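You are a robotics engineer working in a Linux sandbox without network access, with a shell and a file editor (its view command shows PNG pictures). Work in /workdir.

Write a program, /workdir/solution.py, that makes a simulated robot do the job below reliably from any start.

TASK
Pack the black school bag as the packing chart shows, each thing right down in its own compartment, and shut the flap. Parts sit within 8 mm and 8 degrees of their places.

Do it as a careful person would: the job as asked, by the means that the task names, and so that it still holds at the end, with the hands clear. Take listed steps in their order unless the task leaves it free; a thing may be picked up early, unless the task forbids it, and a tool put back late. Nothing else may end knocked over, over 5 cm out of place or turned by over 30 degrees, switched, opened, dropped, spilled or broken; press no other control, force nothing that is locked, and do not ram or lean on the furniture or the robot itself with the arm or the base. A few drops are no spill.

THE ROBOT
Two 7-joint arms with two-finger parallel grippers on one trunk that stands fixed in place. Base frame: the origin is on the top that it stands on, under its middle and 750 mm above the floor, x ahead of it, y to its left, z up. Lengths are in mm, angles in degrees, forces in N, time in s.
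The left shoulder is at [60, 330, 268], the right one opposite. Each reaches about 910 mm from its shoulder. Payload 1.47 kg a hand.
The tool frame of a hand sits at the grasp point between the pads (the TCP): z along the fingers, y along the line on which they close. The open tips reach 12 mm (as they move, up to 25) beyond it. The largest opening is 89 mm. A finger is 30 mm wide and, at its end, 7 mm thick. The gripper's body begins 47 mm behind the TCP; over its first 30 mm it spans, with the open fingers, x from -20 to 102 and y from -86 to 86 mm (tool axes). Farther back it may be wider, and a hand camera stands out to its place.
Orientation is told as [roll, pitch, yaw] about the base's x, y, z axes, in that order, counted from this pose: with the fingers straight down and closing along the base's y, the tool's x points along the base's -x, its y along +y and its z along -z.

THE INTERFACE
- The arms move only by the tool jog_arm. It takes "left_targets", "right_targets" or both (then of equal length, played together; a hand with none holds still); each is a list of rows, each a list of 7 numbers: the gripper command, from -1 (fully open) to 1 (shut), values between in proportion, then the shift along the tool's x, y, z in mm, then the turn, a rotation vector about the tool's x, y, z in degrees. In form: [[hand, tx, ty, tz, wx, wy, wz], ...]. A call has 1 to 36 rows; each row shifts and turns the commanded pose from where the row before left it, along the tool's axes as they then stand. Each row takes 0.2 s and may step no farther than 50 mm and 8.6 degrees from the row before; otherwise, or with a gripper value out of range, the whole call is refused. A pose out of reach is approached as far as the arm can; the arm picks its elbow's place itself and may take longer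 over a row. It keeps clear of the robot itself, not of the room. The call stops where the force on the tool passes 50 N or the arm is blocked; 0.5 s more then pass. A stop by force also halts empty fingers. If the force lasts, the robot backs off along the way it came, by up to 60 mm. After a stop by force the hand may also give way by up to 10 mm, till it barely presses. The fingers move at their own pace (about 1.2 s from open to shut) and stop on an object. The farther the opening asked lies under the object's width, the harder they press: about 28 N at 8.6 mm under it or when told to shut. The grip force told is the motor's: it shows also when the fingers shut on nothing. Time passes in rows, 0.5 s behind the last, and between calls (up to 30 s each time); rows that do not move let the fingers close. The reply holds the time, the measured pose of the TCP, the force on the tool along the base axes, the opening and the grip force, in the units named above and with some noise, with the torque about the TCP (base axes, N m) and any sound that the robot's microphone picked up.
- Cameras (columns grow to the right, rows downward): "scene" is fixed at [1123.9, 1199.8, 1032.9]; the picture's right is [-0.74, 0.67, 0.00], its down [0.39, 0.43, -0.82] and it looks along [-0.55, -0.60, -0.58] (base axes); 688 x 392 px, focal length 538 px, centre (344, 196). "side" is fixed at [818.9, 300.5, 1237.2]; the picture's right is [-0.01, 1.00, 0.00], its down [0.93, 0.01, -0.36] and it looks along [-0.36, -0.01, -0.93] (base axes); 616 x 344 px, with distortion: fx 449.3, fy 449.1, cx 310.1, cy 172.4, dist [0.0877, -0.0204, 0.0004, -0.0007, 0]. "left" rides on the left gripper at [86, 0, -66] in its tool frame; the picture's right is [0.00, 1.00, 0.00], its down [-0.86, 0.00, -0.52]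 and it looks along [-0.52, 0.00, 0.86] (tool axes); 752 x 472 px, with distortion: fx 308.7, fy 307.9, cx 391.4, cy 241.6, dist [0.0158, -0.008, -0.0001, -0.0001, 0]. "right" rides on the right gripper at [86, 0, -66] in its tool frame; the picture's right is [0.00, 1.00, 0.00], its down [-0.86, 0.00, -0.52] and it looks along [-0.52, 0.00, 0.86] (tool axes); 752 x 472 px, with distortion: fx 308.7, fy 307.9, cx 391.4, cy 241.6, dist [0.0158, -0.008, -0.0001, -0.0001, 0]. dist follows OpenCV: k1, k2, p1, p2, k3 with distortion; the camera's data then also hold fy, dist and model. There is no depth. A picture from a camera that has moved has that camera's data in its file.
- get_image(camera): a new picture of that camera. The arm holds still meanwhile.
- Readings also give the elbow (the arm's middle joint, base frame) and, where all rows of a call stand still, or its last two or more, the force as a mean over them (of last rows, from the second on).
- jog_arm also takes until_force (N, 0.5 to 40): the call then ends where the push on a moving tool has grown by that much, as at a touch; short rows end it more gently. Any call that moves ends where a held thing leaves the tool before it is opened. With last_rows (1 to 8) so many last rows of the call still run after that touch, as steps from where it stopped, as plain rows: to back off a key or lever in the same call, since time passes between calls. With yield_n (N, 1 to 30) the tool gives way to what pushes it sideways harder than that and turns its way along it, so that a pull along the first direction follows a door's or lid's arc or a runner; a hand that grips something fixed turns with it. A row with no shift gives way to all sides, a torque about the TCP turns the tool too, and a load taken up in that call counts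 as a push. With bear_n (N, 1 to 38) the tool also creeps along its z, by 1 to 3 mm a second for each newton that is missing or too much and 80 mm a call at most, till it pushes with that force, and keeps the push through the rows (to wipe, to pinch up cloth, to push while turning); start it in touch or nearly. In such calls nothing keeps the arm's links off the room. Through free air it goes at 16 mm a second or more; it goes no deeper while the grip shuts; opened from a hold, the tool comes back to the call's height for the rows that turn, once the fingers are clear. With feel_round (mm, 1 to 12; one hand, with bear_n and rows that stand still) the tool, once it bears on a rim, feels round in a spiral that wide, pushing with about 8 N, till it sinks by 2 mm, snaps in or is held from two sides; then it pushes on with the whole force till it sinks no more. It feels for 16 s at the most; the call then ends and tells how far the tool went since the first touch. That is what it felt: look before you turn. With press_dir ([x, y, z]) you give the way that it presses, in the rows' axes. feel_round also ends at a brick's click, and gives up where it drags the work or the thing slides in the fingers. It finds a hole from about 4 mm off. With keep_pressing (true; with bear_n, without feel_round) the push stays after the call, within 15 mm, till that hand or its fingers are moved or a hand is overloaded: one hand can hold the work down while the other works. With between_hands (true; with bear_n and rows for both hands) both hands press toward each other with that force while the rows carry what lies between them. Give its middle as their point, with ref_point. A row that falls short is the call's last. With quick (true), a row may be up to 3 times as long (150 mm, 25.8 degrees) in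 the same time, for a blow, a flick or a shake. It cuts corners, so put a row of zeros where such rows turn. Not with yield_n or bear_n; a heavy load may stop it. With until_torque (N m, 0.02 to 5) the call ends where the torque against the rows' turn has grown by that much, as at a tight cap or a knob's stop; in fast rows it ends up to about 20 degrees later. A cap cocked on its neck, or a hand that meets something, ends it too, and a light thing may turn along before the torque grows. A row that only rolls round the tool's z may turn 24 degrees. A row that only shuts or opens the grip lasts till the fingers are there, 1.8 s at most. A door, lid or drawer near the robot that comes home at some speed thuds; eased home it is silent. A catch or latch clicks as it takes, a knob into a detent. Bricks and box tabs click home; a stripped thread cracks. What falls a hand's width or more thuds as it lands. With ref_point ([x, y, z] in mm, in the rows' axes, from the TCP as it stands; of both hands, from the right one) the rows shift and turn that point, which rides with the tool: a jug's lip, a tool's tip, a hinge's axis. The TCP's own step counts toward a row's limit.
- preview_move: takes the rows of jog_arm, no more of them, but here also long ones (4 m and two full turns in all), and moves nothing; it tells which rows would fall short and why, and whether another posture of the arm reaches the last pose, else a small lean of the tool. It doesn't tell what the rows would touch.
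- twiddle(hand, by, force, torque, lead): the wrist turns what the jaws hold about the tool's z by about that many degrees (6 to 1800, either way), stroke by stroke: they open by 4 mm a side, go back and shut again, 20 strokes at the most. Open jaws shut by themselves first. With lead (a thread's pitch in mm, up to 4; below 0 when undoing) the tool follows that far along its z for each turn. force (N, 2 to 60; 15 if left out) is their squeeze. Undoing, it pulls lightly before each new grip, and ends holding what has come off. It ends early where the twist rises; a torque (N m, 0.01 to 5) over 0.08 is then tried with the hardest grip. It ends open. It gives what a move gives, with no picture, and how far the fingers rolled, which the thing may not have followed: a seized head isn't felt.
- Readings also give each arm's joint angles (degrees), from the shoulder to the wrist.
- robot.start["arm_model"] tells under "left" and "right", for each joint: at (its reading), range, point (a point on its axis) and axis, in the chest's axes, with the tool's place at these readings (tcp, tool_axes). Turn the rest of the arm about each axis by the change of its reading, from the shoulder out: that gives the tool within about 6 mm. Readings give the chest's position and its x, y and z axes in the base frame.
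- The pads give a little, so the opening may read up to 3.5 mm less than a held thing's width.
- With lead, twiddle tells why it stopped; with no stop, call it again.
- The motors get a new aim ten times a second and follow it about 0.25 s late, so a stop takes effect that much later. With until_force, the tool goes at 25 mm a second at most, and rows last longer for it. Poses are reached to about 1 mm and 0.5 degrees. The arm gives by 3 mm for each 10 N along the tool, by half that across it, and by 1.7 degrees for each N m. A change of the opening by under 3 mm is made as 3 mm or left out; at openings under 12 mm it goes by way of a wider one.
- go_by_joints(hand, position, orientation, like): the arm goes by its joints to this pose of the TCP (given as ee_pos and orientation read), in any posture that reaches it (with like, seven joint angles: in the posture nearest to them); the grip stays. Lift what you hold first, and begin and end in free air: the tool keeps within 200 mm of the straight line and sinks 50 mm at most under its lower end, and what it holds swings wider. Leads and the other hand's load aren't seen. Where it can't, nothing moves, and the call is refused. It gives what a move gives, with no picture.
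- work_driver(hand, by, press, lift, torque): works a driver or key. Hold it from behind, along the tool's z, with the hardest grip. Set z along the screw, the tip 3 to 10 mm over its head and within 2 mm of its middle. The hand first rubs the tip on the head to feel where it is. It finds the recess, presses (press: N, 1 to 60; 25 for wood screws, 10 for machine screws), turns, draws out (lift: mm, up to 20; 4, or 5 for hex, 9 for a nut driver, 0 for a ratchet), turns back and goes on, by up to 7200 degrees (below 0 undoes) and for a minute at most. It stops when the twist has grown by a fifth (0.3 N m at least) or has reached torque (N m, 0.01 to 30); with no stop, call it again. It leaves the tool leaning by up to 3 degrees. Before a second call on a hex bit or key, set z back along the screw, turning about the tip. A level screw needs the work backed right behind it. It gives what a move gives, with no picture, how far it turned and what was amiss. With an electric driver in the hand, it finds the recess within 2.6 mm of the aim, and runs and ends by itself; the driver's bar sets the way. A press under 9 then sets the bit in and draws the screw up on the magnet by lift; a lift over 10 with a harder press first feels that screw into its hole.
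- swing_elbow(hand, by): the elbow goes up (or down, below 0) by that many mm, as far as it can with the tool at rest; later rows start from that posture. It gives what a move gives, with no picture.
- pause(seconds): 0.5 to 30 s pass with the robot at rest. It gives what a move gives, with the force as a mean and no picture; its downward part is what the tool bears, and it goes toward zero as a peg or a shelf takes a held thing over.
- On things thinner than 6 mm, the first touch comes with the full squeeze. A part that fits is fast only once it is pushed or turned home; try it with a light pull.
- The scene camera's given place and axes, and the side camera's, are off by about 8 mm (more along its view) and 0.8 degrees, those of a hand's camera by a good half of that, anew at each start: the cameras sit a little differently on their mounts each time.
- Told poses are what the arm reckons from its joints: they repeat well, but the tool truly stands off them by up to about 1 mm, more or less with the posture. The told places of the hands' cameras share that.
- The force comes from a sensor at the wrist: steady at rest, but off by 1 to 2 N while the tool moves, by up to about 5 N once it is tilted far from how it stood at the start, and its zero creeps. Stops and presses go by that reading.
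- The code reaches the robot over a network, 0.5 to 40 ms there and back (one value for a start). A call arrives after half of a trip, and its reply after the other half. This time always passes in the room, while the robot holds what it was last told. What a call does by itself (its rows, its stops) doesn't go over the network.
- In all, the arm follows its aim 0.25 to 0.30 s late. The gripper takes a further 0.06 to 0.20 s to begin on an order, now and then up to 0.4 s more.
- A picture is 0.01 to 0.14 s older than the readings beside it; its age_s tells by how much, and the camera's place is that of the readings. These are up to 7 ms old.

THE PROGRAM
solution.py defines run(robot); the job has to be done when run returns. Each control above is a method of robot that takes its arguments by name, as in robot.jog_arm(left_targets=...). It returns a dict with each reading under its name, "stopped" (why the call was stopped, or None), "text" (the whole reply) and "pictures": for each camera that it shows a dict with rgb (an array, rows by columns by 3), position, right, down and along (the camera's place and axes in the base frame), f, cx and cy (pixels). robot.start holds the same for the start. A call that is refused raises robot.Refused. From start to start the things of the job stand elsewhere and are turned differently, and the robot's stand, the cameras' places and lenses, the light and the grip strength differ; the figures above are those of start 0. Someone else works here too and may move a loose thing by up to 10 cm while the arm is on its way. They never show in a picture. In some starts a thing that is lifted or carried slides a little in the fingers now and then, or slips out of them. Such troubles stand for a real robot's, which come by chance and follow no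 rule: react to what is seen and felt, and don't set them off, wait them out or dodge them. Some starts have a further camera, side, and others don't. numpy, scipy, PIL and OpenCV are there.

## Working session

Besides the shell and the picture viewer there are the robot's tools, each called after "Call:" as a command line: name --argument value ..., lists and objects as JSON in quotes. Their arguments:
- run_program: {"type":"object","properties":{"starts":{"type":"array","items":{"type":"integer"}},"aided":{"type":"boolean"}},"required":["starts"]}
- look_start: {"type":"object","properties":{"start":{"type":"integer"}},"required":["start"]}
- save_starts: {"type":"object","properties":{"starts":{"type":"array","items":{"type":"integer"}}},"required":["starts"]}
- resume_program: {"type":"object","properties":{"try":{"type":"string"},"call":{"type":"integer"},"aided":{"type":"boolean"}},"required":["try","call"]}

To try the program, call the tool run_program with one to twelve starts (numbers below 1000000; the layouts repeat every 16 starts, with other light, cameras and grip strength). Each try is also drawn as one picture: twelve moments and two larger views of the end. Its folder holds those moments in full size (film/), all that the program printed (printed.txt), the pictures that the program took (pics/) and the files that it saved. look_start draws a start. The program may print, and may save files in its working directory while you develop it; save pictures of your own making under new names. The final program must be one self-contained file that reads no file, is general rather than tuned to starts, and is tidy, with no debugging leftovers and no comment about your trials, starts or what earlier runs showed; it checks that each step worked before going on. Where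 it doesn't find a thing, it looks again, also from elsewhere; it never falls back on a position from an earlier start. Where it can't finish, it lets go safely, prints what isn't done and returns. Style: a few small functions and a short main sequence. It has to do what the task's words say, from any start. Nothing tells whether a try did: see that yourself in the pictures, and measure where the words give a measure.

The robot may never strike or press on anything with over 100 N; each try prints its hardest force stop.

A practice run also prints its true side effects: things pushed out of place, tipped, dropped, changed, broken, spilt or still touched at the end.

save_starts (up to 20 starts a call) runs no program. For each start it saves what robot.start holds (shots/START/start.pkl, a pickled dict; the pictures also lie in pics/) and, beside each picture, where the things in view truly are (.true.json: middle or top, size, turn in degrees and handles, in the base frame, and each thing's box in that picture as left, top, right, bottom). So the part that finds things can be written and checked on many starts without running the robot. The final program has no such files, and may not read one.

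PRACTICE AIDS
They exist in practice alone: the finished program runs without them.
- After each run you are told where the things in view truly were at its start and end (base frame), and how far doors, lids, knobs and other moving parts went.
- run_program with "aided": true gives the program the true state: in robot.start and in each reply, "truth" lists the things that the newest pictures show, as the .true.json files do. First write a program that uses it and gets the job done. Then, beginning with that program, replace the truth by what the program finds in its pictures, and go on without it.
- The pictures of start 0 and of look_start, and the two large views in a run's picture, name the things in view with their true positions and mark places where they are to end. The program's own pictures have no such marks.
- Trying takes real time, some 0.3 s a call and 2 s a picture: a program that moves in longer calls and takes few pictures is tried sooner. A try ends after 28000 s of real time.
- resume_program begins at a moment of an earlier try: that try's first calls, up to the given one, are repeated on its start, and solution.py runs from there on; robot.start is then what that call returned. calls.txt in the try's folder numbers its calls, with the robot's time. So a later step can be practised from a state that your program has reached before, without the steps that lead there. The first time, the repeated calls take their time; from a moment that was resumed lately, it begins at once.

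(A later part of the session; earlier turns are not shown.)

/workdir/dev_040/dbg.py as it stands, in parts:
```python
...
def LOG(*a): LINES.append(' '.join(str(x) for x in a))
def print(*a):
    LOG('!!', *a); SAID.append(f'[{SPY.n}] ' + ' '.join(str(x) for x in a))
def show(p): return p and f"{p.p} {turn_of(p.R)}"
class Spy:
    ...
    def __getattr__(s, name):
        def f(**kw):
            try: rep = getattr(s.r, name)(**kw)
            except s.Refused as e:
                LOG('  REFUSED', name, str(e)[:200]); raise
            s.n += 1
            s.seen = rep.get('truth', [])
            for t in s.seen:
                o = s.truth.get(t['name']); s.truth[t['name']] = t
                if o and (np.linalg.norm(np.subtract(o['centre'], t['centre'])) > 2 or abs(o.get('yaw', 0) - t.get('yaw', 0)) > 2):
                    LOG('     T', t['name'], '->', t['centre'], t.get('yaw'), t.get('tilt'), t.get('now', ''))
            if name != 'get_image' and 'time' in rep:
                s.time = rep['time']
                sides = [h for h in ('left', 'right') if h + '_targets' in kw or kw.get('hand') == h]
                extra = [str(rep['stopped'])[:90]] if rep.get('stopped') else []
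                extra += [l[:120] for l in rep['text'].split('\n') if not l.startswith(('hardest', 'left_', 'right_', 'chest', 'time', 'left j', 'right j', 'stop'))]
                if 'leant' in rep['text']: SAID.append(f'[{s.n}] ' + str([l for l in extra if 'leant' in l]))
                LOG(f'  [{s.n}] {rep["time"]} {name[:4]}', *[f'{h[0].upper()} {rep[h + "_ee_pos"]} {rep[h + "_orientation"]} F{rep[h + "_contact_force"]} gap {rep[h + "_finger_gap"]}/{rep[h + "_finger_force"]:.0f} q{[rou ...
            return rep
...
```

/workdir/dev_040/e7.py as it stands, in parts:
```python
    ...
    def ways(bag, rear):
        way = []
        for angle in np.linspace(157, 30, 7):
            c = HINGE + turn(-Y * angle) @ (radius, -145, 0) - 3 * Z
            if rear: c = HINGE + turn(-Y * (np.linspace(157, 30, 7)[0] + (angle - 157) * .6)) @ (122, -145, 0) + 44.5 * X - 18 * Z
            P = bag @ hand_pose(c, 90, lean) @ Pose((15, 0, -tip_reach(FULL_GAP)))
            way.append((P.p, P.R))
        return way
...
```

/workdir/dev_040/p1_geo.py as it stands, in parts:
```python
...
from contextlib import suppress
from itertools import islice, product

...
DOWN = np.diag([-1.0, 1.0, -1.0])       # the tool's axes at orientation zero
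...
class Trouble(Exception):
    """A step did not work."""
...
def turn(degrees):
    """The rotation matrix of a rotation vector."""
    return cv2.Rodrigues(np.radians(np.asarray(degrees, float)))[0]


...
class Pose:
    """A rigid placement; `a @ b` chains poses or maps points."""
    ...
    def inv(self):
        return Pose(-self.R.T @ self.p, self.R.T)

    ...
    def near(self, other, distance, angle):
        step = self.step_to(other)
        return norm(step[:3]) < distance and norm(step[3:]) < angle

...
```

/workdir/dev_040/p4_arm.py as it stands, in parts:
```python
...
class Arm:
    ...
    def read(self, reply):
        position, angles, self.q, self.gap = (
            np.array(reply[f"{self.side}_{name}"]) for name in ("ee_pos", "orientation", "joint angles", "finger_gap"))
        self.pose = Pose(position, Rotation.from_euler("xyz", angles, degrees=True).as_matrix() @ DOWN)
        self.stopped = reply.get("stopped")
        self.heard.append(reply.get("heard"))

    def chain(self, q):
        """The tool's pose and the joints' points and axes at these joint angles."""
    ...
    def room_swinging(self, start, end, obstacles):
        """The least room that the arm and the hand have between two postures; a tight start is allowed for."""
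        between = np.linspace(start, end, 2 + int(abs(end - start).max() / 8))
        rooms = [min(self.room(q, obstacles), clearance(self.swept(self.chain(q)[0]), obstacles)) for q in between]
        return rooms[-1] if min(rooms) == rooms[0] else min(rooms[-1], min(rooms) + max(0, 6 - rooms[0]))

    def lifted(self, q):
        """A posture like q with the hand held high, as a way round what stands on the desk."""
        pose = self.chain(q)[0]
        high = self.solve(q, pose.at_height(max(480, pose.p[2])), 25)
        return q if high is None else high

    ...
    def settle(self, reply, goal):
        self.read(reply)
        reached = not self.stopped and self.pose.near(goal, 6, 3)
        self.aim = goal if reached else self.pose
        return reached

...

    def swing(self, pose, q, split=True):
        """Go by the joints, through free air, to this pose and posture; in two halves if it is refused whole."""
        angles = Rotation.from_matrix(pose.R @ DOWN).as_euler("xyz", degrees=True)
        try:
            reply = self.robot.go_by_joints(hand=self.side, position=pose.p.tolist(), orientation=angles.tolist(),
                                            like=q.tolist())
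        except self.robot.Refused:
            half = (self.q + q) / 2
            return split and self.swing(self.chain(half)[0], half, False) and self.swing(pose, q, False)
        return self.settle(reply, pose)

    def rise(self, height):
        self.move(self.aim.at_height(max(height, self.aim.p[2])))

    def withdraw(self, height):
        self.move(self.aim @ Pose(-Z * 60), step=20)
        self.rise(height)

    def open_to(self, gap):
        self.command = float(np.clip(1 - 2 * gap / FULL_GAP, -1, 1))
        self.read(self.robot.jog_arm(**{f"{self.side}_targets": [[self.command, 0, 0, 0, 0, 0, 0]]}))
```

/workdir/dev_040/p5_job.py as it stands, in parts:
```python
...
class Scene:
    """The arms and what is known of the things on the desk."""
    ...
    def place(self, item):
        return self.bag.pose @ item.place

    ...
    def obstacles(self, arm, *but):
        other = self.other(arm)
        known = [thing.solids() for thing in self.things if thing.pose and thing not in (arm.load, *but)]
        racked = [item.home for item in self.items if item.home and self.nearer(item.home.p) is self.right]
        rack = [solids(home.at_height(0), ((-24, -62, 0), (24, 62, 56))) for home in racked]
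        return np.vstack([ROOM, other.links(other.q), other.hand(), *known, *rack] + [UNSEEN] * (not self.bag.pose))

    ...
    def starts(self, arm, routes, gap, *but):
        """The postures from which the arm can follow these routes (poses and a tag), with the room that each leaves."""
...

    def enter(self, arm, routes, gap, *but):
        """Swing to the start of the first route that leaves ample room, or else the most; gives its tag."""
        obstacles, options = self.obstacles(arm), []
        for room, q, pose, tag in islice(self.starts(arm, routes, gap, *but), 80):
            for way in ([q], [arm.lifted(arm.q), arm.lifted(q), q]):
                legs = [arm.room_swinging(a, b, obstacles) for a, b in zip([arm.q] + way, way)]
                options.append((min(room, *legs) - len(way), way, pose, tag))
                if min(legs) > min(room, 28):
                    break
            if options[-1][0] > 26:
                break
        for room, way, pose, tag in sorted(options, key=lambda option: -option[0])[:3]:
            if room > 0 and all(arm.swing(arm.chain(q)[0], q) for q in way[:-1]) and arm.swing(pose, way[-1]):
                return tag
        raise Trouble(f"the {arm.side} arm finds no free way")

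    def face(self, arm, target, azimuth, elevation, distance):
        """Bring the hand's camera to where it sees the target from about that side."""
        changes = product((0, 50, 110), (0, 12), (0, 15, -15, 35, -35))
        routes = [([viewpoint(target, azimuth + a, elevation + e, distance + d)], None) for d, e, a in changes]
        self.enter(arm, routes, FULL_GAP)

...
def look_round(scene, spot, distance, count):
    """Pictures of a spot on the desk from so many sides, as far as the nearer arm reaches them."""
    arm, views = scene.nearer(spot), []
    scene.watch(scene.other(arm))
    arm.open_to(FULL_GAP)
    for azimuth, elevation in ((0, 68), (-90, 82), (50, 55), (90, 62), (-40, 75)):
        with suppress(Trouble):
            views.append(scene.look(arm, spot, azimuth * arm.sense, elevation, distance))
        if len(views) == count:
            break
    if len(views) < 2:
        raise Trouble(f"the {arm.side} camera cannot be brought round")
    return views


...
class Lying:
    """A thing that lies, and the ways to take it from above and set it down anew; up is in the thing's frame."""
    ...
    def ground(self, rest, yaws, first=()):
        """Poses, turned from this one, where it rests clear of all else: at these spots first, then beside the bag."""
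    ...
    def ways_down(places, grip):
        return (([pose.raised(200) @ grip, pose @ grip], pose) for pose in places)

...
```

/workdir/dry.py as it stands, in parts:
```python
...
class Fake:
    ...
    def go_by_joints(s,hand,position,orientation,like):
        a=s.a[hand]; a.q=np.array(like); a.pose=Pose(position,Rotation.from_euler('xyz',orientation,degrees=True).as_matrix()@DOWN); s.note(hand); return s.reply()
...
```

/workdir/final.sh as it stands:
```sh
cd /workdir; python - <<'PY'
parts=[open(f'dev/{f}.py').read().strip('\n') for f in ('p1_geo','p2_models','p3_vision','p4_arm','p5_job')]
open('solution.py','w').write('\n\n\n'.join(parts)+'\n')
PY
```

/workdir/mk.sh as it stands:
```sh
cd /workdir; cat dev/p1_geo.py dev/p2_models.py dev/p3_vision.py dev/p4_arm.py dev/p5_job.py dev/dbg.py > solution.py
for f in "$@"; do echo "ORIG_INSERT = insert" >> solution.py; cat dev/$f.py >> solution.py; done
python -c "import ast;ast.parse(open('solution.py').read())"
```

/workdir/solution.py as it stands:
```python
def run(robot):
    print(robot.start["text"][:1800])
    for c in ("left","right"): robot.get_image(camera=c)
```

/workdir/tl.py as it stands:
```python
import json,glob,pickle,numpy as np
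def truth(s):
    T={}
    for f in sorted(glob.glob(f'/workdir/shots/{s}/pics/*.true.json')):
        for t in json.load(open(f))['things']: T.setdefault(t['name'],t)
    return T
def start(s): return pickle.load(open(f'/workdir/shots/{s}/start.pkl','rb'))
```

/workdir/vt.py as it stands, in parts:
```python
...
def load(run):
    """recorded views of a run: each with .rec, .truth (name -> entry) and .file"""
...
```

```bash
cd /workdir; sed -n 1,45p dry.py | cut -c1-220; python3 -c "
import pickle;s=pickle.load(open('shots/4/start.pkl','rb'));print(s.keys());print(s['arm_model']['left'])"; cat runs/040_start212/pics/*.json | head -c 600
```

```text
import sys,time,pickle
for f in ('p1_geo','p2_models','p3_vision','p4_arm','p5_job'): exec(open(f'/workdir/dev/{f}.py').read())
import tl
np.set_printoptions(precision=0,suppress=True,linewidth=200)
NAMES={'pencil tin':'small pencil tin','teal flask':'small teal flask','document case':'frosted document case'}
def tpose(t):
    if 'bag' in t['name']: return Pose(t['centre'],turn(Z*(t['yaw']-90))@turn(-Y*t['tilt'])) @ Pose(-Z*87)
    if 60<t.get('tilt',0)<120: return Pose(t['centre'],turn(Z*(t['yaw']-180))@np.array([-Z,-X,Y]).T)
    return Pose(t['centre'],turn(Z*(t['yaw']-90)))
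class Fake:
    class Refused(Exception): pass
    def __init__(s,n):
        s.start=tl.start(n); s.T={k:tpose(t) for k,t in tl.truth(n).items() if 'flap' not in k}; s.a={h:Arm(s,h) for h in('left','right')}; s.n=0; s.worst=(99,); s.notes=[]
    def reply(s,stopped=None):
        r={'stopped':stopped,'heard':None,'text':''}; s.n+=1
        for h,a in s.a.items():
            r.update({h+'_ee_pos':a.pose.p,h+'_orientation':Rotation.from_matrix(a.pose.R@DOWN).as_euler('xyz',degrees=True),h+'_joint angles':a.q,h+'_finger_gap':a.gap,h+'_finger_force':0})
        return r
    def note(s,h):
        arm=getattr(SC,h); ob=SC.obstacles(arm,*SC.items)
        c=clearance(s.a[h].links(s.a[h].q),ob)
        if c<s.worst[0] and SC.bag.pose: s.worst=(round(c),h,s.a[h].q.round(),[f.function for f in inspect.stack(0)[3:7]])
    def jog_arm(s,left_targets=None,right_targets=None,**k):
        h='left' if left_targets else 'right'; a=s.a[h]
        for row in left_targets or right_targets:
            assert norm(row[1:4])<=50 and norm(row[4:])<=8.6,row
            goal=a.pose.nudged(np.array(row[1:])); q=a.solve(a.q,goal,20); a.gap=(1-row[0])/2*89
            if q is None: s.notes.append(('short',h,a.q.round(),[f.function for f in inspect.stack(0)[2:5]])); return s.reply('short')
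            a.q,a.pose=q,goal; s.note(h)
        return s.reply()
    def go_by_joints(s,hand,position,orientation,like):
        a=s.a[hand]; a.q=np.array(like); a.pose=Pose(position,Rotation.from_euler('xyz',orientation,degrees=True).as_matrix()@DOWN); s.note(hand); return s.reply()
import inspect
Scene.picture=lambda s,a:None
def recognise(V,t,o,near=None):
    if t.pose is None: t.pose=R.T[NAMES.get(t.name,t.name)]@Pose(R=turn(Z*25*getattr(t,'round',0)))
    elif t.name!='school bag' and t.pose.R[2,2]>.9 and t.pose.p[2]<t.size[2]/2: t.pose=t.pose.at_height(t.size[2]/2+4)
    return True
follow=support=lambda *a,**k:1
line_up=lambda *a,**k:None
def fit(*a,calibrate=False,**k):
    if calibrate: SC.left.mount.known=SC.right.mount.known=True
def _chk(s): s.item.pose=s.arm.pose@s.grip.inv()
Hold.check=_chk
def flap_is_open(s):
dict_keys(['stopped', 'text', 'time', 'left_ee_pos', 'left_orientation', 'left_contact_force', 'left_wrist_torque', 'left_finger_gap', 'left_finger_force', 'left_joint angles', 'left_elbow', 'right_ee_pos', 'right_orientation', 'right_contact_force', 'right_wrist_torque', 'right_finger_gap', 'right_finger_force', 'right_joint angles', 'right_elbow', 'chest position', 'chest axes', 'pictures', 'arm_model'])
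{'at': [36.04, -42.07, -9.94, 124.05, -6.95, 97.76, -152.44], 'range': [[-175.0, 175.0], [-116.0, 118.0], [-175.0, 175.0], [-3.0, 181.0], [-175.0, 175.0], [-95.0, 178.0], [-175.0, 175.0]], 'point': [[60.0, 330.0, 0.0], [60.0, 330.0, 0.0], [-98.7, 445.5, 217.5], [-62.4, 430.2, 252.2], [233.4, 284.8, 373.4], [233.4, 284.8, 373.4], [300.5, 250.0, 276.1]], 'axis': [[0.0, 0.0, -1.0], [0.5884, 0.8086, 0.0], [0.5418, -0.3942, -0.7423], [0.476, 0.8718, -0.1156], [-0.8773, 0.4616, -0.1311], [0.4651, 0.8852, 0.0043], [0.0014, -0.0056, 1.0]], 'slides': [False, False, False, False, False, False, False], 'tcp': [300.3, 250.9, 126.3], 'tool_axes': [[-1.0, 0.0028, 0.0014], [0.0028, 1.0, 0.0056], [-0.0014, 0.0056, -1.0]]}
{"position": [270.6, 295.3, 424.1], "right": [-0.0002, 1.0, -0.0011], "down": [0.856, 0.0008, 0.5169], "along": [0.5169, -0.0008, -0.856], "f": 308.7, "cx": 391.4, "cy": 241.6, "fy": 307.9, "dist": [0.0158, -0.008, -0.0001, -0.0001, 0], "model": "radial", "age_s": 0.114}{"position": [298.2, -75.0, 414.6], "right": [0.0, 1.0, -0.0011], "down": [0.8562, 0.0005, 0.5166], "along": [0.5166, -0.0011, -0.8562], "f": 308.7, "cx": 391.4, "cy": 241.6, "fy": 307.9, "dist": [0.0158, -0.008, -0.0001, -0.0001, 0], "model": "radial", "age_s": 0.118}{"position": [1519.5, 1131.4, 1280.1], "right": [-0.6046, 0.
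```

Call:
save_starts --starts '[212]'

```text
shots/212: start.pkl, pics/000_scene.true.json, pics/000_right.true.json, pics/000_left.true.json, pics/000_side.true.json
```

```bash
cd /workdir; python3 - <<'EOF'
import pickle
s=pickle.load(open('shots/212/start.pkl','rb')); s.pop('pictures'); s.pop('text')
open('dev/g1.py','w').write('''
START0 = %r
def _run(robot):
    now = robot.start; robot.start = START0
    sc = Scene(robot); robot.start = now
    for a in (sc.left, sc.right): a.read(now); a.aim = a.pose; a.mount.known = True
    sc.bag.pose = Pose((306, 202, 0), turn(Z * -12.0))
    for it in sc.items[:2]: it.pose = sc.place(it); sc.packed.append(it)
    it = sc.items[2]; arm = sc.left; arm.command = 1.0
    it.home = Pose((440, 509, 20), np.array([-Z, -X, Y]).T)
    t = [t for t in now['truth'] if t['name'].startswith('flow')][0]
    it.pose = Pose(t['centre'], turn(Z * (t['yaw'] - 180)) @ np.array([-Z, -X, Y]).T)
    if (it.pose.inv() @ arm.pose).p[2] < 0: it.pose = it.pose @ Pose(R=turn(X * 180))
    sc.watch = lambda a: None
    L = Lying(sc, it); arm.load = it; grip = it.pose.inv() @ arm.pose
    LOG('grip', show(grip))
    upright = np.array([L.up, -L.across, Z]); home = it.home
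    places = L.ground(upright, (-45, -60, 135, -70, 120, -90, 90, -135, 45, 180, 0), [home @ (Z * s) for s in (45, 0, -45)])
    ob = sc.obstacles(arm); n = 0
    for room, q, pose, tag in islice(sc.starts(arm, L.ways_down(places, grip), 72), 40):
        r = arm.room_swinging(arm.q, q, ob)
        LOG('opt', round(room), round(r), q, show(pose), round(tag.yaw))
        if min(room, r) > 20 and n < 8:
            n += 1; q0, p0 = arm.q, arm.pose
            ok = arm.swing(pose, q); LOG('swing', ok)
            if not arm.pose.near(p0, 3, 3): LOG('back', arm.swing(p0, q0))
''' % s)
EOF
sh mk.sh g1; grep -n "known" dev/p3_vision.py
```

```text
11:        self.step, self.known = np.zeros(6), False
184:            mount.known = True
286:    known, maps = thing.pose, [likeness(view.colour, thing.telling) for view in views]
295:    candidates = [(1.0, known)] * bool(known)
312:    thing.pose = known
```

Call:
resume_program --try "040_start212" --call 124 --aided true

```text
start 212: the program ran to its end; ended at 285 s after 22 calls; force stops 0; side effects: sb pouch is still touched; picture: runs/048_start212/film.png
truly, at the start (base frame, mm): school bag middle [306.0, 202.0, 87.0], turned 78.0 degrees; frosted document case middle [274.0, -124.0, 89.0], turned 85.0 degrees; white magazine middle [322.0, -128.0, 86.0], turned 85.0 degrees; beige reading book middle [370.0, -132.0, 83.0], turned 85.0 degrees; green exercise book middle [418.0, -136.0, 80.0], turned 85.0 degrees; red dictionary middle [360.0, 500.0, 54.0], turned 90.0 degrees; small pencil tin middle [465.0, -139.0, 88.0], turned 85.0 degrees; small teal flask middle [295.0, 573.0, 82.0], turned 90.0 degrees; flowered pencil case middle [440.0, 509.0, 20.0], turned 180.0 degrees;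 school bag flap middle [171.0, 231.0, 240.0], turned to 150.0 degrees (shut 0.0, open 150.0); book rack middle [370.0, -132.0, 28.0], turned 85.0 degrees; school things tray middle [375.0, 515.0, 6.0], turned 90.0 degrees
truly, at the end (base frame, mm): school bag middle [306.0, 202.0, 87.0], turned 78.0 degrees; frosted document case middle [274.0, -124.0, 89.0], turned 85.0 degrees; white magazine middle [322.0, -128.0, 86.0], turned 85.0 degrees; beige reading book middle [370.0, -132.0, 83.0], turned 85.0 degrees; green exercise book middle [418.0, -136.0, 80.0], turned 85.0 degrees; red dictionary middle [344.0, 112.0, 90.0], turned 78.0 degrees; small pencil tin middle [465.0, -139.0, 88.0], turned 85.0 degrees; small teal flask middle [306.0, 324.0, 84.0], turned 123.0 degrees; flowered pencil case middle [384.0, 536.0, 311.0], turned -176.0 degrees; school bag flap middle [171.0, 231.0, 240.0], turned to 150.0 degrees (shut 0.0, open 150.0); school things tray middle [375.0, 515.0, 6.0], turned 90.0 degrees; book rack middle [370.0, -132.0, 28.0], turned 85.0 degrees; packing chart middle [40.0, 661.0, 133.0], turned 78.0 degrees
truly, parts that move: school bag flap turns from 0 (shut) to 150 (open) degrees: 150 at the start, 150 to 150 on the way, 150 at the end
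 cpu 3
```

```bash
cd /workdir; cut -c1-200 runs/048_start212/log.txt | grep -v "     T" | head -90
```

```text
grip [-15.4   0.3  59.5] [  1.  108.2  -0.8]
opt 4 37 [ 24.4  10.3 -24.9 107.7 -56.2 103.8 -55.1] [447.5 540.5 343.5] [-106.2   62.6   76.9] 120
opt 15 39 [ 37.4  11.8 -39.5 108.  -54.2 101.5 -56.4] [447.5 540.5 343.5] [-106.2   62.6   76.9] 120
opt 39 39 [  37.1   -0.4 -101.   119.2   63.9   97.2   55.9] [429.3 565.1 343.5] [ 43.1 101.6 -31.3] -45
  REFUSED go_by_joints it found no way there; nothing moved
  [1] 238.9 go_b L [395.4, 540.6, 308.4] [47.6, -0.5, -159.4] F[-0.6, -0.1, -2.8] gap 54.0/27 q[38, -11, -88, 112, 30, 93, -31] 
  REFUSED go_by_joints it found no way there; nothing moved
swing False
  [2] 241.6 go_b L [379.0, 596.3, 327.7] [-1.3, 18.1, 93.9] F[-0.1, -0.5, -2.1] gap 54.0/27 q[38, -20, -74, 104, -3, 90, -120] 
back True
opt 37 37 [ 26.6   1.8 -24.  117.3 -62.8  98.5 -55.5] [445.  539.4 343.5] [-98.3  70.1  71.1] 110
  [3] 244.0 go_b L [445.8, 539.7, 343.5] [-0.4, -71.7, 109.3] F[-0.6, 1.6, 2.1] gap 54.0/26 q[34, 2, -31, 117, -63, 98, -56] 
swing True
  [4] 246.4 go_b L [379.1, 595.7, 327.6] [-1.3, 17.9, 93.9] F[-0.1, -0.3, -2.2] gap 54.0/26 q[38, -20, -74, 104, -3, 89, -119] 
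back True
opt 39 46 [ 51.6   2.5 -49.5 117.4 -62.1  97.6 -56. ] [445.  539.4 343.5] [-98.3  70.1  71.1] 110
  [5] 249.1 go_b L [445.6, 539.1, 343.6] [-0.4, -71.5, 109.3] F[-0.8, 1.6, 2.4] gap 54.0/26 q[50, 2, -48, 117, -62, 98, -56] 
swing True
  [6] 251.7 go_b L [379.4, 595.3, 327.6] [-1.3, 18.0, 93.6] F[0.3, -0.1, -2.1] gap 54.0/26 q[38, -20, -74, 104, -3, 90, -120] 
back True
opt 38 39 [ 39.6   2.1 -37.2 117.4 -62.5  98.1 -55.7] [445.  539.4 343.5] [-98.3  70.1  71.1] 110
  [7] 254.2 go_b L [445.3, 539.4, 343.5] [-0.2, -71.9, 108.9] F[-0.8, 1.4, 2.4] gap 54.0/26 q[42, 2, -40, 118, -63, 98, -56] 
swing True
  [8] 256.7 go_b L [379.2, 595.2, 327.4] [-1.5, 18.1, 93.5] F[-0.1, 0.0, -2.0] gap 54.0/26 q[38, -20, -74, 104, -3, 89, -120] 
back True
opt 34 37 [ 13.6   1.6 -10.7 117.4 -63.1  99.  -55.3] [445.  539.4 343.5] [-98.3  70.1  71.1] 110
  [9] 259.2 go_b L [445.4, 539.3, 343.5] [-0.8, -71.7, 109.6] F[-0.9, 1.6, 2.3] gap 54.0/26 q[17, 2, -15, 117, -63, 99, -55] 
swing True
  [10] 261.5 go_b L [379.5, 595.0, 327.3] [-1.4, 18.0, 93.6] F[0.3, -0.5, -2.4] gap 54.0/26 q[38, -20, -74, 104, -3, 89, -120] 
back True
opt 18 57 [ 63.6   3.4 -62.  117.5 -61.5  96.7 -56.3] [445.  539.4 343.5] [-98.3  70.1  71.1] 110
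opt 18 37 [  4.  -14.8  -1.4 135.5 -73.8  82.3 -60.1] [439.7 538.6 343.5] [-81.6  83.   59. ] 90
opt 18 37 [ 29.  -16.2 -23.5 135.2 -77.3  88.4 -58.7] [439.7 538.6 343.5] [-81.6  83.   59. ] 90
opt 18 48 [ 54.  -21.8 -44.4 134.9 -82.1  97.2 -57.3] [439.7 538.6 343.5] [-81.6  83.   59. ] 90
opt 18 40 [ 42.  -18.3 -34.7 135.  -79.5  92.4 -58. ] [439.7 538.6 343.5] [-81.6  83.   59. ] 90
opt 18 37 [ 16.  -15.1 -12.1 135.4 -75.4  85.1 -59.4] [439.7 538.6 343.5] [-81.6  83.   59. ] 90
opt 18 60 [ 79.  -38.  -60.1 134.6 -91.9 115.7 -56.5] [439.7 538.6 343.5] [-81.6  83.   59. ] 90
opt 12 60 [ 104.    43.8 -117.3  139.4  -42.3   47.9  -79.1] [439.7 538.6 343.5] [-81.6  83.   59. ] 90
opt 17 37 [ 29.6  11.1 -24.6 106.3 -52.9 108.2 -53.1] [447.5 495.5 343.5] [-106.2   62.6   76.9] 120
opt 19 41 [ 42.6  12.7 -39.3 106.7 -50.9 105.9 -54.6] [447.5 495.5 343.5] [-106.2   62.6   76.9] 120
opt 37 37 [ 14.9 -23.6 -66.5 129.4  51.8  76.6  65.4] [429.3 520.1 343.5] [ 43.1 101.6 -31.3] -45
  REFUSED go_by_joints it found no way there; nothing moved
  [11] 265.1 go_b L [405.8, 530.8, 321.3] [45.8, 6.2, -158.6] F[-0.6, -0.7, -2.4] gap 54.0/26 q[26, -21, -70, 117, 25, 84, -28] 
  [12] 267.6 go_b L [429.1, 520.2, 343.6] [0.4, -72.1, -46.4] F[-1.0, -0.5, -1.5] gap 54.0/26 q[14, -22, -66, 129, 53, 78, 64] 
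swing True
  REFUSED go_by_joints it found no way there; nothing moved
  [13] 270.2 go_b L [405.1, 529.6, 321.8] [45.7, 6.3, -158.6] F[-0.4, -0.5, -2.3] gap 54.0/26 q[26, -21, -70, 117, 25, 83, -28] 
  [14] 272.7 go_b L [379.5, 595.3, 327.0] [-1.4, 18.0, 93.7] F[-0.2, -0.3, -2.1] gap 54.0/26 q[38, -20, -74, 104, -3, 89, -120] 
back True
opt 7 37 [  7.1   2.6   2.1 115.8 -59.9 104.3 -53.1] [445.  494.4 343.5] [-98.3  70.1  71.1] 110
opt 34 37 [ 32.1   2.8 -23.5 115.9 -59.2 103.3 -53.5] [445.  494.4 343.5] [-98.3  70.1  71.1] 110
  [15] 276.1 go_b L [445.1, 494.6, 343.4] [-0.3, -71.7, 109.2] F[-1.1, 1.6, 2.2] gap 54.0/26 q[34, 3, -26, 116, -59, 103, -54] 
swing True
  [16] 278.5 go_b L [378.7, 596.0, 326.9] [-1.4, 17.6, 93.7] F[-0.3, 0.0, -2.2] gap 54.0/26 q[37, -20, -73, 105, -3, 89, -119] 
back True
opt 34 51 [ 57.1   3.9 -49.4 116.  -58.1 101.8 -54.3] [445.  494.4 343.5] [-98.3  70.1  71.1] 110
  [17] 281.1 go_b L [444.9, 494.8, 343.6] [0.4, -71.8, 108.4] F[-0.7, 1.8, 2.4] gap 54.0/27 q[54, 4, -46, 116, -58, 102, -54] 
swing True
  [18] 284.5 go_b L [379.1, 595.8, 327.3] [-1.2, 17.5, 93.8] F[-0.2, -0.5, -2.1] gap 54.0/27 q[38, -20, -74, 104, -4, 89, -119] 
back True
opt 34 42 [ 45.1   3.1 -36.9 116.  -58.8 102.7 -53.8] [445.  494.4 343.5] [-98.3  70.1  71.1] 110
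opt 34 37 [ 19.1   2.6 -10.2 115.8 -59.6 103.8 -53.3] [445.  494.4 343.5] [-98.3  70.1  71.1] 110
opt 23 60 [ 69.1   5.3 -62.2 116.2 -57.1 100.5 -55. ] [445.  494.4 343.5] [-98.3  70.1  71.1] 110
opt 8 60 [ 82.1   9.5 -77.3 116.6 -54.4  97.1 -56.9] [445.  494.4 343.5] [-98.3  70.1  71.1] 110
opt 8 8 [ -4.7 -50.5 -23.9 160.   79.3  13.7  76.4] [424.6 509.3 343.5] [  1.  108.2  -0.8] 0
opt 26 38 [ 34.6  12.8 -24.6 104.  -49.3 112.4 -51.2] [447.5 450.5 343.5] [-106.2   62.6   76.9] 120
opt 9 43 [ 47.6  14.6 -39.5 104.4 -47.1 109.9 -53.2] [447.5 450.5 343.5] [-106.2   62.6   76.9] 120
opt 3 37 [ 21.6  12.  -10.1 103.6 -51.1 114.5 -49.7] [447.5 450.5 343.5] [-106.2   62.6   76.9] 120
opt 37 37 [ 18.3 -40.1 -61.1 138.6  42.9  61.8  74.8] [429.3 475.1 343.5] [ 43.1 101.6 -31.3] -45
opt 26 37 [ 12.5   4.5   2.6 113.1 -56.5 109.2 -50.8] [445.  449.4 343.5] [-98.3  70.1  71.1] 110
opt 34 39 [ 37.5   4.8 -23.4 113.3 -55.4 107.6 -51.7] [445.  449.4 343.5] [-98.3  70.1  71.1] 110
opt 34 56 [ 62.5   6.6 -49.9 113.7 -53.7 105.3 -53.1] [445.  449.4 343.5] [-98.3  70.1  71.1] 110
opt 34 45 [ 50.5   5.5 -37.  113.5 -54.6 106.6 -52.3] [445.  449.4 343.5] [-98.3  70.1  71.1] 110
opt 34 37 [ 24.5   4.5  -9.9 113.2 -56.  108.5 -51.2] [445.  449.4 343.5] [-98.3  70.1  71.1] 110
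opt 24 60 [ 74.5   8.8 -63.2 114.  -52.1 103.2 -54.4] [445.  449.4 343.5] [-98.3  70.1  71.1] 110
opt 12 60 [ 87.5  17.4 -80.3 114.8 -46.5  96.9 -59. ] [445.  449.4 343.5] [-98.3  70.1  71.1] 110
opt 41 43 [  46.3    9.5 -106.2  120.9   65.4  110.4   49.8] [432.5 477.5 343.5] [ 56.9  96.5 -41.2] -60
opt 4 38 [ 35.7  14.  -39.1 104.6 -45.4 112.8 -51.3] [400.7 518.9 343.5] [-117.6   49.9   85.1] 135
opt 30 37 [ 27.4   0.6 -22.5 117.7 -56.2 108.4 -50.4] [397.5 516.5 343.5] [-106.2   62.6   76.9] 120
```

```bash
cd /workdir; python3 - <<'EOF'
p='dev/p5_job.py'; s=open(p).read()
a=s.index('    def enter(self'); b=s.index('    def face(self')
s=s[:a]+'''    def ways(self, arm, starts):
        """The ways to these starts with the room that each leaves, up to the first that leaves ample room."""
        obstacles = self.obstacles(arm)
        for room, q, pose, tag in starts:
            for way in ([q], [arm.lifted(arm.q), arm.lifted(q), q]):
                tightest = min(arm.room_swinging(a, b, obstacles) for a, b in zip([arm.q] + way, way))
                worth = min(room, tightest) - len(way)
                yield worth, way, pose, tag
                if tightest > min(room, 28):
                    break
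            if worth > 26:
                return

    def enter(self, arm, routes, gap, *but):
        """Swing to the start of the first route that leaves ample room, or else the most; gives its tag."""
        starts, options = islice(self.starts(arm, routes, gap, *but), 80), []
        for _ in range(4):
            options = sorted([*options, *self.ways(arm, starts)], key=lambda option: -option[0])
            if not options or options[0][0] <= 0:
                break
            _, way, pose, tag = options.pop(0)
            if all(arm.swing(arm.chain(q)[0], q) for q in way[:-1]) and arm.swing(pose, way[-1]):
                return tag
        raise Trouble(f"the {arm.side} arm finds no free way")

'''+s[b:]
open(p,'w').write(s)
EOF
sh final.sh; awk 'length>120{print FILENAME": "FNR": "$0}' dev/p*.py; nproc; (for i in 0 4 8 12; do python3 dry5.py $i $((i+4)) > /tmp/d5_$i.txt 2>&1 & done; wait; cat /tmp/d5_0.txt /tmp/d5_4.txt /tmp/d5_8.txt /tmp/d5_12.txt | cut -c1-200)
```

```text
dev/p5_job.py: 386:     """The poses that draw a thing out, set it upright and bring it over its compartment from the side, past the flap."""
2
0 ['Done.'] calls 196 cpu 25 links 6 ['enter', 'enter'] load te17 re23 fl23 pe28 gr23 be23 wh23 do17
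1 ['Done.'] calls 195 cpu 23 links 4 ['__init__', 'hinit'] load te17 re23 fl23 pe28 gr23 be23 wh23 do17
2 ['Done.'] calls 221 cpu 20 links 10 ['let_go', 'leave'] load te17 re23 fl23 pe28 gr23 be23 wh23 do17
3 ['Done.'] calls 196 cpu 16 links 7 ['carry', 'land'] load te17 re23 fl23 pe28 gr23 be23 wh23 do17
4 ['Done.'] calls 197 cpu 46 links 9 ['carry', 'insert'] load te17 re23 fl23 pe28 gr23 be23 wh23 do17
5 ['Done.'] calls 220 cpu 43 links 7 ['enter', 'enter'] load te17 re23 fl23 pe28 gr23 be23 wh23 do17
6 ['Done.'] calls 196 cpu 11 links 6 ['feel', 'take'] load te17 re23 fl23 pe28 gr23 be23 wh23 do17
7 ['Done.'] calls 196 cpu 9 links 7 ['carry', 'land'] load te17 re23 fl23 pe28 gr23 be23 wh23 do17
8 ['Done.'] calls 196 cpu 23 links 5 ['carry', 'land'] load te17 re23 fl23 pe28 gr23 be23 wh23 do17
9 ['Done.'] calls 195 cpu 26 links 9 ['__init__', 'hinit'] load te17 re23 fl23 pe28 gr23 be23 wh23 do17
10 ['Done.'] calls 194 cpu 14 links 5 ['let_go', 'leave'] load te13 re23 fl23 pe28 gr23 be23 wh23 do17
11 ['Done.'] calls 195 cpu 22 links 7 ['enter', 'enter'] load te17 re23 fl23 pe28 gr23 be23 wh23 do17
12 ['Done.'] calls 222 cpu 35 links 7 ['enter', 'enter'] load te17 re23 fl23 pe28 gr23 be23 wh23 do17
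13 ['Done.'] calls 196 cpu 20 links 8 ['enter', 'enter'] load te17 re23 fl23 pe28 gr23 be23 wh23 do17
14 ['Done.'] calls 194 cpu 17 links 5 ['let_go', 'leave'] load te17 re23 fl23 pe28 gr23 be23 wh23 do17
15 ['Done.'] calls 194 cpu 18 links 7 ['carry', 'land'] load te17 re23 fl23 pe28 gr23 be23 wh23 do17
```

```bash
cd /workdir; python3 - <<'EOF'
p='dev/p5_job.py'; s=open(p).read()
s=s.replace('"""The poses that draw a thing out, set it upright and bring it over its compartment from the side, past the flap."""','"""The poses that draw a thing out, set it upright and bring it over its place from the side, past the flap."""')
open(p,'w').write(s)
g=open('dev/g1.py').read()
g=g[:g.index('    ob = sc.obstacles')]+'''    place = sc.enter(arm, L.ways_down(places, grip), 72); print('entered', show(place), show(arm.pose))
'''
open('dev/g2.py','w').write(g)
EOF
sh mk.sh g2
```

```text
(no output)
```

Call:
resume_program --try "040_start212" --call 124 --aided true

```text
start 212: the program crashed; ended at 239 s after 9 calls; force stops 0; side effects: sb pouch is still touched; picture: runs/049_start212/film.png
truly, at the start (base frame, mm): school bag middle [306.0, 202.0, 87.0], turned 78.0 degrees; frosted document case middle [274.0, -124.0, 89.0], turned 85.0 degrees; white magazine middle [322.0, -128.0, 86.0], turned 85.0 degrees; beige reading book middle [370.0, -132.0, 83.0], turned 85.0 degrees; green exercise book middle [418.0, -136.0, 80.0], turned 85.0 degrees; red dictionary middle [360.0, 500.0, 54.0], turned 90.0 degrees; small pencil tin middle [465.0, -139.0, 88.0], turned 85.0 degrees; small teal flask middle [295.0, 573.0, 82.0], turned 90.0 degrees; flowered pencil case middle [440.0, 509.0, 20.0], turned 180.0 degrees; school bag flap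 middle [171.0, 231.0, 240.0], turned to 150.0 degrees (shut 0.0, open 150.0); book rack middle [370.0, -132.0, 28.0], turned 85.0 degrees; school things tray middle [375.0, 515.0, 6.0], turned 90.0 degrees
truly, at the end (base frame, mm): school bag middle [306.0, 202.0, 87.0], turned 78.0 degrees; frosted document case middle [274.0, -124.0, 89.0], turned 85.0 degrees; white magazine middle [322.0, -128.0, 86.0], turned 85.0 degrees; beige reading book middle [370.0, -132.0, 83.0], turned 85.0 degrees; green exercise book middle [418.0, -136.0, 80.0], turned 85.0 degrees; red dictionary middle [344.0, 112.0, 90.0], turned 78.0 degrees; small pencil tin middle [465.0, -139.0, 88.0], turned 85.0 degrees; small teal flask middle [306.0, 324.0, 84.0], turned 123.0 degrees; flowered pencil case middle [453.0, 535.0, 285.0], turned -69.0 degrees; school things tray middle [375.0, 515.0, 6.0], turned 90.0 degrees; school bag flap middle [171.0, 231.0, 240.0], turned to 150.0 degrees (shut 0.0, open 150.0); book rack middle [370.0, -132.0, 28.0], turned 85.0 degrees; packing chart middle [40.0, 661.0, 133.0], turned 78.0 degrees
truly, parts that move: school bag flap turns from 0 (shut) to 150 (open) degrees: 150 at the start, 150 to 150 on the way, 150 at the end
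 cpu 0
Traceback (most recent call last):
  File "solution.py", line 1490, in run
    try: _run(SPY)
         ~~~~^^^^^
  File "solution.py", line 1514, in _run
    place = sc.enter(arm, L.ways_down(places, grip), 72); print('entered', show(place), show(arm.pose))
  File "solution.py", line 927, in enter
    raise Trouble(f"the {arm.side} arm finds no free way")
<run_path>.Trouble: the left arm finds no free way
```

```bash
cd /workdir; cut -c1-200 runs/049_start212/log.txt; sh final.sh; awk 'length>120' solution.py | wc -l; wc -l solution.py
```

```text
grip [-15.4   0.3  59.5] [  1.  108.2  -0.8]
  REFUSED go_by_joints it found no way there; nothing moved
     T flowered pencil case -> [453.0, 535.0, 286.0] -69.0 77 
  [1] 238.9 go_b L [395.4, 540.6, 308.4] [47.6, -0.5, -159.4] F[-0.6, -0.1, -2.8] gap 54.0/27 q[38, -11, -88, 112, 30, 93, -31] 
  REFUSED go_by_joints it found no way there; nothing moved
  REFUSED go_by_joints it found no way there; nothing moved
  REFUSED go_by_joints it found no way there; nothing moved
  REFUSED go_by_joints it found no way there; nothing moved
  REFUSED go_by_joints it found no way there; nothing moved
  REFUSED go_by_joints it found no way there; nothing moved
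  REFUSED go_by_joints it found no way there; nothing moved
0
1423 solution.py
```

```bash
cd /workdir; sed -i "s|LOG('  REFUSED', name, str(e)\[:200\]); raise|LOG('  REFUSED', name, str(e)[:200], np.round(kw.get('like', [])), np.round(kw.get('position', [])), np.round(kw.get('orientation', []))); raise|" dev/dbg.py; python3 - <<'EOF'
g=open('dev/g1.py').read()
g=g[:g.index('    ob = sc.obstacles')]+'''    with suppress(Trouble):
        place = sc.enter(arm, L.ways_down(places, grip), 72); print('entered', show(place), show(arm.pose))
    q0, p0 = arm.q, arm.pose
    for d in ([0,0,0,0,10,0,0],[0,0,0,0,20,0,0],[0,0,0,0,30,0,0],[0,0,0,0,0,0,40],[0,0,0,0,0,0,85],[0,10,0,0,0,0,0],[0,0,-13,0,0,0,0],[0,0,0,0,-40,0,0],[0,5,30,0,-45,0,-10],[0,5,-6,3,17,2,43],[0,10,-13,7,34,4,0],[0,10,-13,7,34,4,43]):
        q = q0 + d; ok = arm.swing(arm.chain(q)[0], q, False); LOG('try', d, ok)
        if ok: LOG('back', arm.swing(p0, q0))
'''
open('dev/g2.py','w').write(g)
EOF
sh mk.sh g2
```

```text
(no output)
```

Call:
resume_program --try "040_start212" --call 124 --aided true

```text
start 212: the program ran to its end; ended at 272 s after 32 calls; force stops 0; side effects: sb pouch is still touched; picture: runs/050_start212/film.png
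truly, at the start (base frame, mm): school bag middle [306.0, 202.0, 87.0], turned 78.0 degrees; frosted document case middle [274.0, -124.0, 89.0], turned 85.0 degrees; white magazine middle [322.0, -128.0, 86.0], turned 85.0 degrees; beige reading book middle [370.0, -132.0, 83.0], turned 85.0 degrees; green exercise book middle [418.0, -136.0, 80.0], turned 85.0 degrees; red dictionary middle [360.0, 500.0, 54.0], turned 90.0 degrees; small pencil tin middle [465.0, -139.0, 88.0], turned 85.0 degrees; small teal flask middle [295.0, 573.0, 82.0], turned 90.0 degrees; flowered pencil case middle [440.0, 509.0, 20.0], turned 180.0 degrees; school bag flap middle [171.0, 231.0, 240.0], turned to 150.0 degrees (shut 0.0, open 150.0); book rack middle [370.0, -132.0, 28.0], turned 85.0 degrees; school things tray middle [375.0, 515.0, 6.0], turned 90.0 degrees
truly, at the end (base frame, mm): school bag middle [306.0, 202.0, 87.0], turned 78.0 degrees; frosted document case middle [274.0, -124.0, 89.0], turned 85.0 degrees; white magazine middle [322.0, -128.0, 86.0], turned 85.0 degrees; beige reading book middle [370.0, -132.0, 83.0], turned 85.0 degrees; green exercise book middle [418.0, -136.0, 80.0], turned 85.0 degrees; red dictionary middle [344.0, 112.0, 90.0], turned 78.0 degrees; small pencil tin middle [465.0, -139.0, 88.0], turned 85.0 degrees; small teal flask middle [306.0, 324.0, 84.0], turned 123.0 degrees; flowered pencil case middle [453.0, 536.0, 285.0], turned -69.0 degrees; school things tray middle [375.0, 515.0, 6.0], turned 90.0 degrees; school bag flap middle [171.0, 231.0, 240.0], turned to 150.0 degrees (shut 0.0, open 150.0); book rack middle [370.0, -132.0, 28.0], turned 85.0 degrees; packing chart middle [40.0, 661.0, 133.0], turned 78.0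 degrees
truly, parts that move: school bag flap turns from 0 (shut) to 150 (open) degrees: 150 at the start, 150 to 150 on the way, 150 at the end
 cpu 1
```

```bash
cd /workdir; cut -c1-200 runs/050_start212/log.txt | grep -v "     T"; sh final.sh
```

```text
grip [-15.4   0.3  59.5] [  1.  108.2  -0.8]
  REFUSED go_by_joints it found no way there; nothing moved [  37.   -0. -101.  119.   64.   97.   56.] [429. 565. 343.] [ -0. -72. -46.]
  [1] 239.0 go_b L [395.2, 540.5, 307.9] [47.6, -0.6, -159.5] F[-0.3, -0.2, -2.6] gap 54.0/27 q[39, -11, -88, 112, 30, 93, -31] 
  REFUSED go_by_joints it found no way there; nothing moved [  37.   -0. -101.  119.   64.   97.   56.] [429. 565. 343.] [ -0. -72. -46.]
  REFUSED go_by_joints it found no way there; nothing moved [ 27.   2. -24. 117. -63.  99. -56.] [445. 539. 343.] [ -0. -72. 109.]
  REFUSED go_by_joints it found no way there; nothing moved [ 33.  -5. -56. 115. -16.  96. -43.] [345. 532. 258.] [ 11. -28. 154.]
  REFUSED go_by_joints it found no way there; nothing moved [ 52.   2. -50. 117. -62.  98. -56.] [445. 539. 343.] [ -0. -72. 109.]
  REFUSED go_by_joints it found no way there; nothing moved [ 45.  -4. -69. 115. -16.  95. -44.] [347. 532. 251.] [ 12. -28. 153.]
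  REFUSED go_by_joints it found no way there; nothing moved [ 40.   2. -37. 117. -62.  98. -56.] [445. 539. 343.] [ -0. -72. 109.]
  REFUSED go_by_joints it found no way there; nothing moved [ 39.  -5. -63. 115. -16.  96. -44.] [346. 532. 254.] [ 12. -28. 154.]
  [2] 240.2 go_b L [424.4, 527.0, 337.2] [56.2, 2.7, -155.8] F[-0.4, -0.7, -2.4] gap 54.0/27 q[39, -13, -88, 112, 38, 92, -30] 
try [0, 0, 0, 0, 10, 0, 0] True
  [3] 241.2 go_b L [395.4, 540.5, 307.5] [47.6, -0.5, -159.4] F[-0.2, -0.6, -3.0] gap 54.0/26 q[38, -12, -88, 112, 30, 93, -31] 
back True
  [4] 242.3 go_b L [450.4, 518.6, 371.0] [65.1, 5.9, -151.5] F[-0.5, -0.7, -2.6] gap 54.0/26 q[39, -13, -87, 112, 48, 92, -30] 
try [0, 0, 0, 0, 20, 0, 0] True
  [5] 243.4 go_b L [394.9, 540.4, 307.3] [47.7, -0.9, -159.3] F[0.1, -0.9, -2.5] gap 54.0/26 q[39, -11, -89, 112, 30, 93, -32] 
back True
  [6] 244.7 go_b L [472.6, 517.4, 409.4] [74.0, 8.4, -146.8] F[-0.7, -0.3, -2.1] gap 54.0/26 q[38, -13, -87, 112, 58, 92, -31] 
try [0, 0, 0, 0, 30, 0, 0] True
  [7] 246.0 go_b L [395.3, 540.5, 307.6] [47.6, -0.6, -159.4] F[-0.3, -0.5, -2.8] gap 54.0/26 q[38, -10, -88, 112, 30, 93, -32] 
back True
  [8] 247.5 go_b L [395.0, 539.4, 308.1] [39.3, -29.0, -129.7] F[-0.1, -0.4, -2.8] gap 54.0/26 q[38, -12, -88, 112, 29, 93, 10] 
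try [0, 0, 0, 0, 0, 0, 40] True
  [9] 249.1 go_b L [395.2, 539.8, 307.6] [47.4, -0.8, -159.3] F[-0.1, -0.4, -2.6] gap 54.0/26 q[38, -11, -88, 112, 30, 93, -31] 
back True
  [10] 251.6 go_b L [395.1, 539.0, 307.7] [4.3, -47.5, -76.1] F[0.1, -1.2, -2.5] gap 54.0/26 q[39, -11, -88, 112, 30, 93, 54] 
try [0, 0, 0, 0, 0, 0, 85] True
  [11] 254.1 go_b L [395.6, 539.9, 307.7] [47.3, -0.6, -159.6] F[-0.2, -0.9, -2.4] gap 54.0/26 q[38, -11, -88, 112, 30, 93, -32] 
back True
  [12] 255.0 go_b L [398.4, 536.7, 283.8] [39.1, -6.0, -159.0] F[0.1, -0.5, -2.9] gap 54.0/26 q[41, -6, -89, 112, 27, 91, -28] 
try [0, 10, 0, 0, 0, 0, 0] True
  [13] 255.8 go_b L [395.5, 540.6, 308.1] [47.6, -0.6, -159.4] F[0.0, -0.5, -2.8] gap 54.0/26 q[39, -11, -89, 112, 30, 93, -32] 
back True
  [14] 256.9 go_b L [341.0, 609.8, 289.8] [48.6, -3.1, -146.7] F[-0.7, -0.8, -2.4] gap 54.0/26 q[36, -14, -97, 112, 28, 92, -29] 
try [0, 0, -13, 0, 0, 0, 0] True
  [15] 258.6 go_b L [394.8, 541.2, 307.9] [47.6, -0.5, -159.6] F[0.0, -0.7, -2.4] gap 54.0/26 q[39, -11, -89, 112, 30, 93, -32] 
back True
  [16] 260.9 go_b L [266.0, 635.4, 247.2] [14.5, -19.3, -168.4] F[0.6, -0.5, -2.3] gap 54.0/26 q[38, -11, -87, 112, -10, 93, -31] 
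try [0, 0, 0, 0, -40, 0, 0] True
  [17] 262.5 go_b L [395.4, 540.0, 308.2] [47.6, -0.4, -159.6] F[0.0, -0.7, -2.8] gap 54.0/27 q[38, -11, -88, 112, 30, 93, -32] 
back True
  REFUSED go_by_joints it found no way there; nothing moved [ 39.  -6. -58. 112. -15.  93. -41.] [385. 515. 274.] [  8. -22. 154.]
try [0, 5, 30, 0, -45, 0, -10] False
  [18] 264.1 go_b L [418.9, 536.5, 325.4] [51.4, -37.3, -123.9] F[-0.8, -0.5, -2.4] gap 54.0/27 q[38, -9, -92, 115, 45, 94, 13] 
try [0, 5, -6, 3, 17, 2, 43] True
  [19] 265.7 go_b L [394.8, 540.9, 307.8] [47.7, -0.9, -159.3] F[-0.2, -0.7, -2.5] gap 54.0/26 q[39, -11, -89, 112, 30, 93, -32] 
back True
  [20] 267.1 go_b L [434.4, 560.2, 347.8] [72.2, -2.3, -136.4] F[-1.4, -0.1, -1.4] gap 54.0/26 q[35, -3, -97, 119, 63, 96, -30] 
try [0, 10, -13, 7, 34, 4, 0] True
  [21] 268.5 go_b L [395.9, 540.8, 308.2] [47.5, -0.8, -159.5] F[-0.2, -0.6, -2.6] gap 54.0/26 q[40, -11, -90, 111, 30, 94, -32] 
back True
  [22] 270.2 go_b L [434.1, 559.2, 348.1] [65.6, -42.7, -120.2] F[-1.0, -0.4, -1.2] gap 54.0/26 q[35, -2, -97, 119, 63, 96, 12] 
try [0, 10, -13, 7, 34, 4, 43] True
  [23] 271.8 go_b L [395.4, 541.0, 308.2] [47.6, -0.5, -159.5] F[0.0, -0.9, -2.8] gap 54.0/27 q[39, -10, -90, 111, 31, 94, -32] 
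back True
```

```bash
cd /workdir; python3 - <<'EOF'
p='dev/p5_job.py'; s=open(p).read()
a=s.index('    def enter(self'); b=s.index('    def face(self')
s=s[:a]+'''    def enter(self, arm, routes, gap, *but):
        """Swing to the start of the first route that leaves ample room, or else the most; gives its tag."""
        failed = set()
        for starts in tee(islice(self.starts(arm, routes, gap, *but), 80), 4):
            options = self.ways(arm, (start for start in starts if tuple(start[1]) not in failed))
            worth, way, pose, tag = max(options, key=lambda option: option[0], default=(0, None, None, None))
            if worth <= 0:
                break
            if all(arm.swing(arm.chain(q)[0], q) for q in way[:-1]) and arm.swing(pose, way[-1]):
                return tag
            failed.add(tuple(way[-1]))
        raise Trouble(f"the {arm.side} arm finds no free way")

'''+s[b:]
open(p,'w').write(s)
p='dev/p4_arm.py'; s=open(p).read()
a=s.index('    def swing(self'); b=s.index('    def rise(self')
s=s[:a]+'''    def swing(self, pose, q, split=True):
        """Go by the joints, through free air, to this pose and posture; in two halves if it is refused whole."""
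        angles = Rotation.from_matrix(pose.R @ DOWN).as_euler("xyz", degrees=True)
        try:
            reply = self.robot.go_by_joints(hand=self.side, position=pose.p.tolist(), orientation=angles.tolist(),
                                            like=q.tolist())
        except self.robot.Refused:
            return split and self.swing_by_halves(pose, q)
        return self.settle(reply, pose)

    def swing_by_halves(self, pose, q):
        """Swing with a halt halfway, and go back if the second half fails."""
        start, half = (self.pose, self.q), (self.q + q) / 2
        if self.swing(self.chain(half)[0], half, False):
            if self.swing(pose, q, False):
                return True
            self.swing(*start, False)
        return False

'''+s[b:]
open(p,'w').write(s)
p='dev/p1_geo.py'; s=open(p).read()
s=s.replace('islice, product','islice, product, tee'); open(p,'w').write(s)
g=open('dev/g1.py').read()
g=g[:g.index('    ob = sc.obstacles')]+'''    place = sc.enter(arm, L.ways_down(places, grip), 72); print('entered', show(place), show(arm.pose))
'''
open('dev/g2.py','w').write(g)
EOF
head -14 dev/p1_geo.py; sh mk.sh g2
```

```text
"""Packs the school bag as its chart shows and shuts the flap.

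Things are found by fitting models of their edges to the pictures of the hand cameras.
Lengths are in mm and angles in degrees. A thing's own x is its thickness, toward the front.
"""
from contextlib import suppress
from itertools import islice, product, tee

import cv2
import numpy as np
from numpy.linalg import norm
from scipy.spatial.transform import Rotation

X, Y, Z = np.eye(3)
```

Call:
resume_program --try "040_start212" --call 124 --aided true

```text
start 212: the program ran to its end; ended at 244 s after 5 calls; force stops 0; side effects: sb pouch is still touched; picture: runs/051_start212/film.png
truly, at the start (base frame, mm): school bag middle [306.0, 202.0, 87.0], turned 78.0 degrees; frosted document case middle [274.0, -124.0, 89.0], turned 85.0 degrees; white magazine middle [322.0, -128.0, 86.0], turned 85.0 degrees; beige reading book middle [370.0, -132.0, 83.0], turned 85.0 degrees; green exercise book middle [418.0, -136.0, 80.0], turned 85.0 degrees; red dictionary middle [360.0, 500.0, 54.0], turned 90.0 degrees; small pencil tin middle [465.0, -139.0, 88.0], turned 85.0 degrees; small teal flask middle [295.0, 573.0, 82.0], turned 90.0 degrees; flowered pencil case middle [440.0, 509.0, 20.0], turned 180.0 degrees; school bag flap middle [171.0, 231.0, 240.0], turned to 150.0 degrees (shut 0.0, open 150.0); book rack middle [370.0, -132.0, 28.0], turned 85.0 degrees; school things tray middle [375.0, 515.0, 6.0], turned 90.0 degrees
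truly, at the end (base frame, mm): school bag middle [306.0, 202.0, 87.0], turned 78.0 degrees; frosted document case middle [274.0, -124.0, 89.0], turned 85.0 degrees; white magazine middle [322.0, -128.0, 86.0], turned 85.0 degrees; beige reading book middle [370.0, -132.0, 83.0], turned 85.0 degrees; green exercise book middle [418.0, -136.0, 80.0], turned 85.0 degrees; red dictionary middle [344.0, 112.0, 90.0], turned 78.0 degrees; small pencil tin middle [465.0, -139.0, 88.0], turned 85.0 degrees; small teal flask middle [306.0, 324.0, 84.0], turned 123.0 degrees; flowered pencil case middle [441.0, 554.0, 283.0], turned -160.0 degrees; school bag flap middle [171.0, 231.0, 240.0], turned to 150.0 degrees (shut 0.0, open 150.0); school things tray middle [375.0, 515.0, 6.0], turned 90.0 degrees; book rack middle [370.0, -132.0, 28.0], turned 85.0 degrees
truly, parts that move: school bag flap turns from 0 (shut) to 150 (open) degrees: 150 at the start, 150 to 150 on the way, 150 at the end
[3] entered [440. 554.  84.] [  0.   0. 110.] [445.3 539.7 343.1] [-98.3  70.   70.8] cpu 0
```

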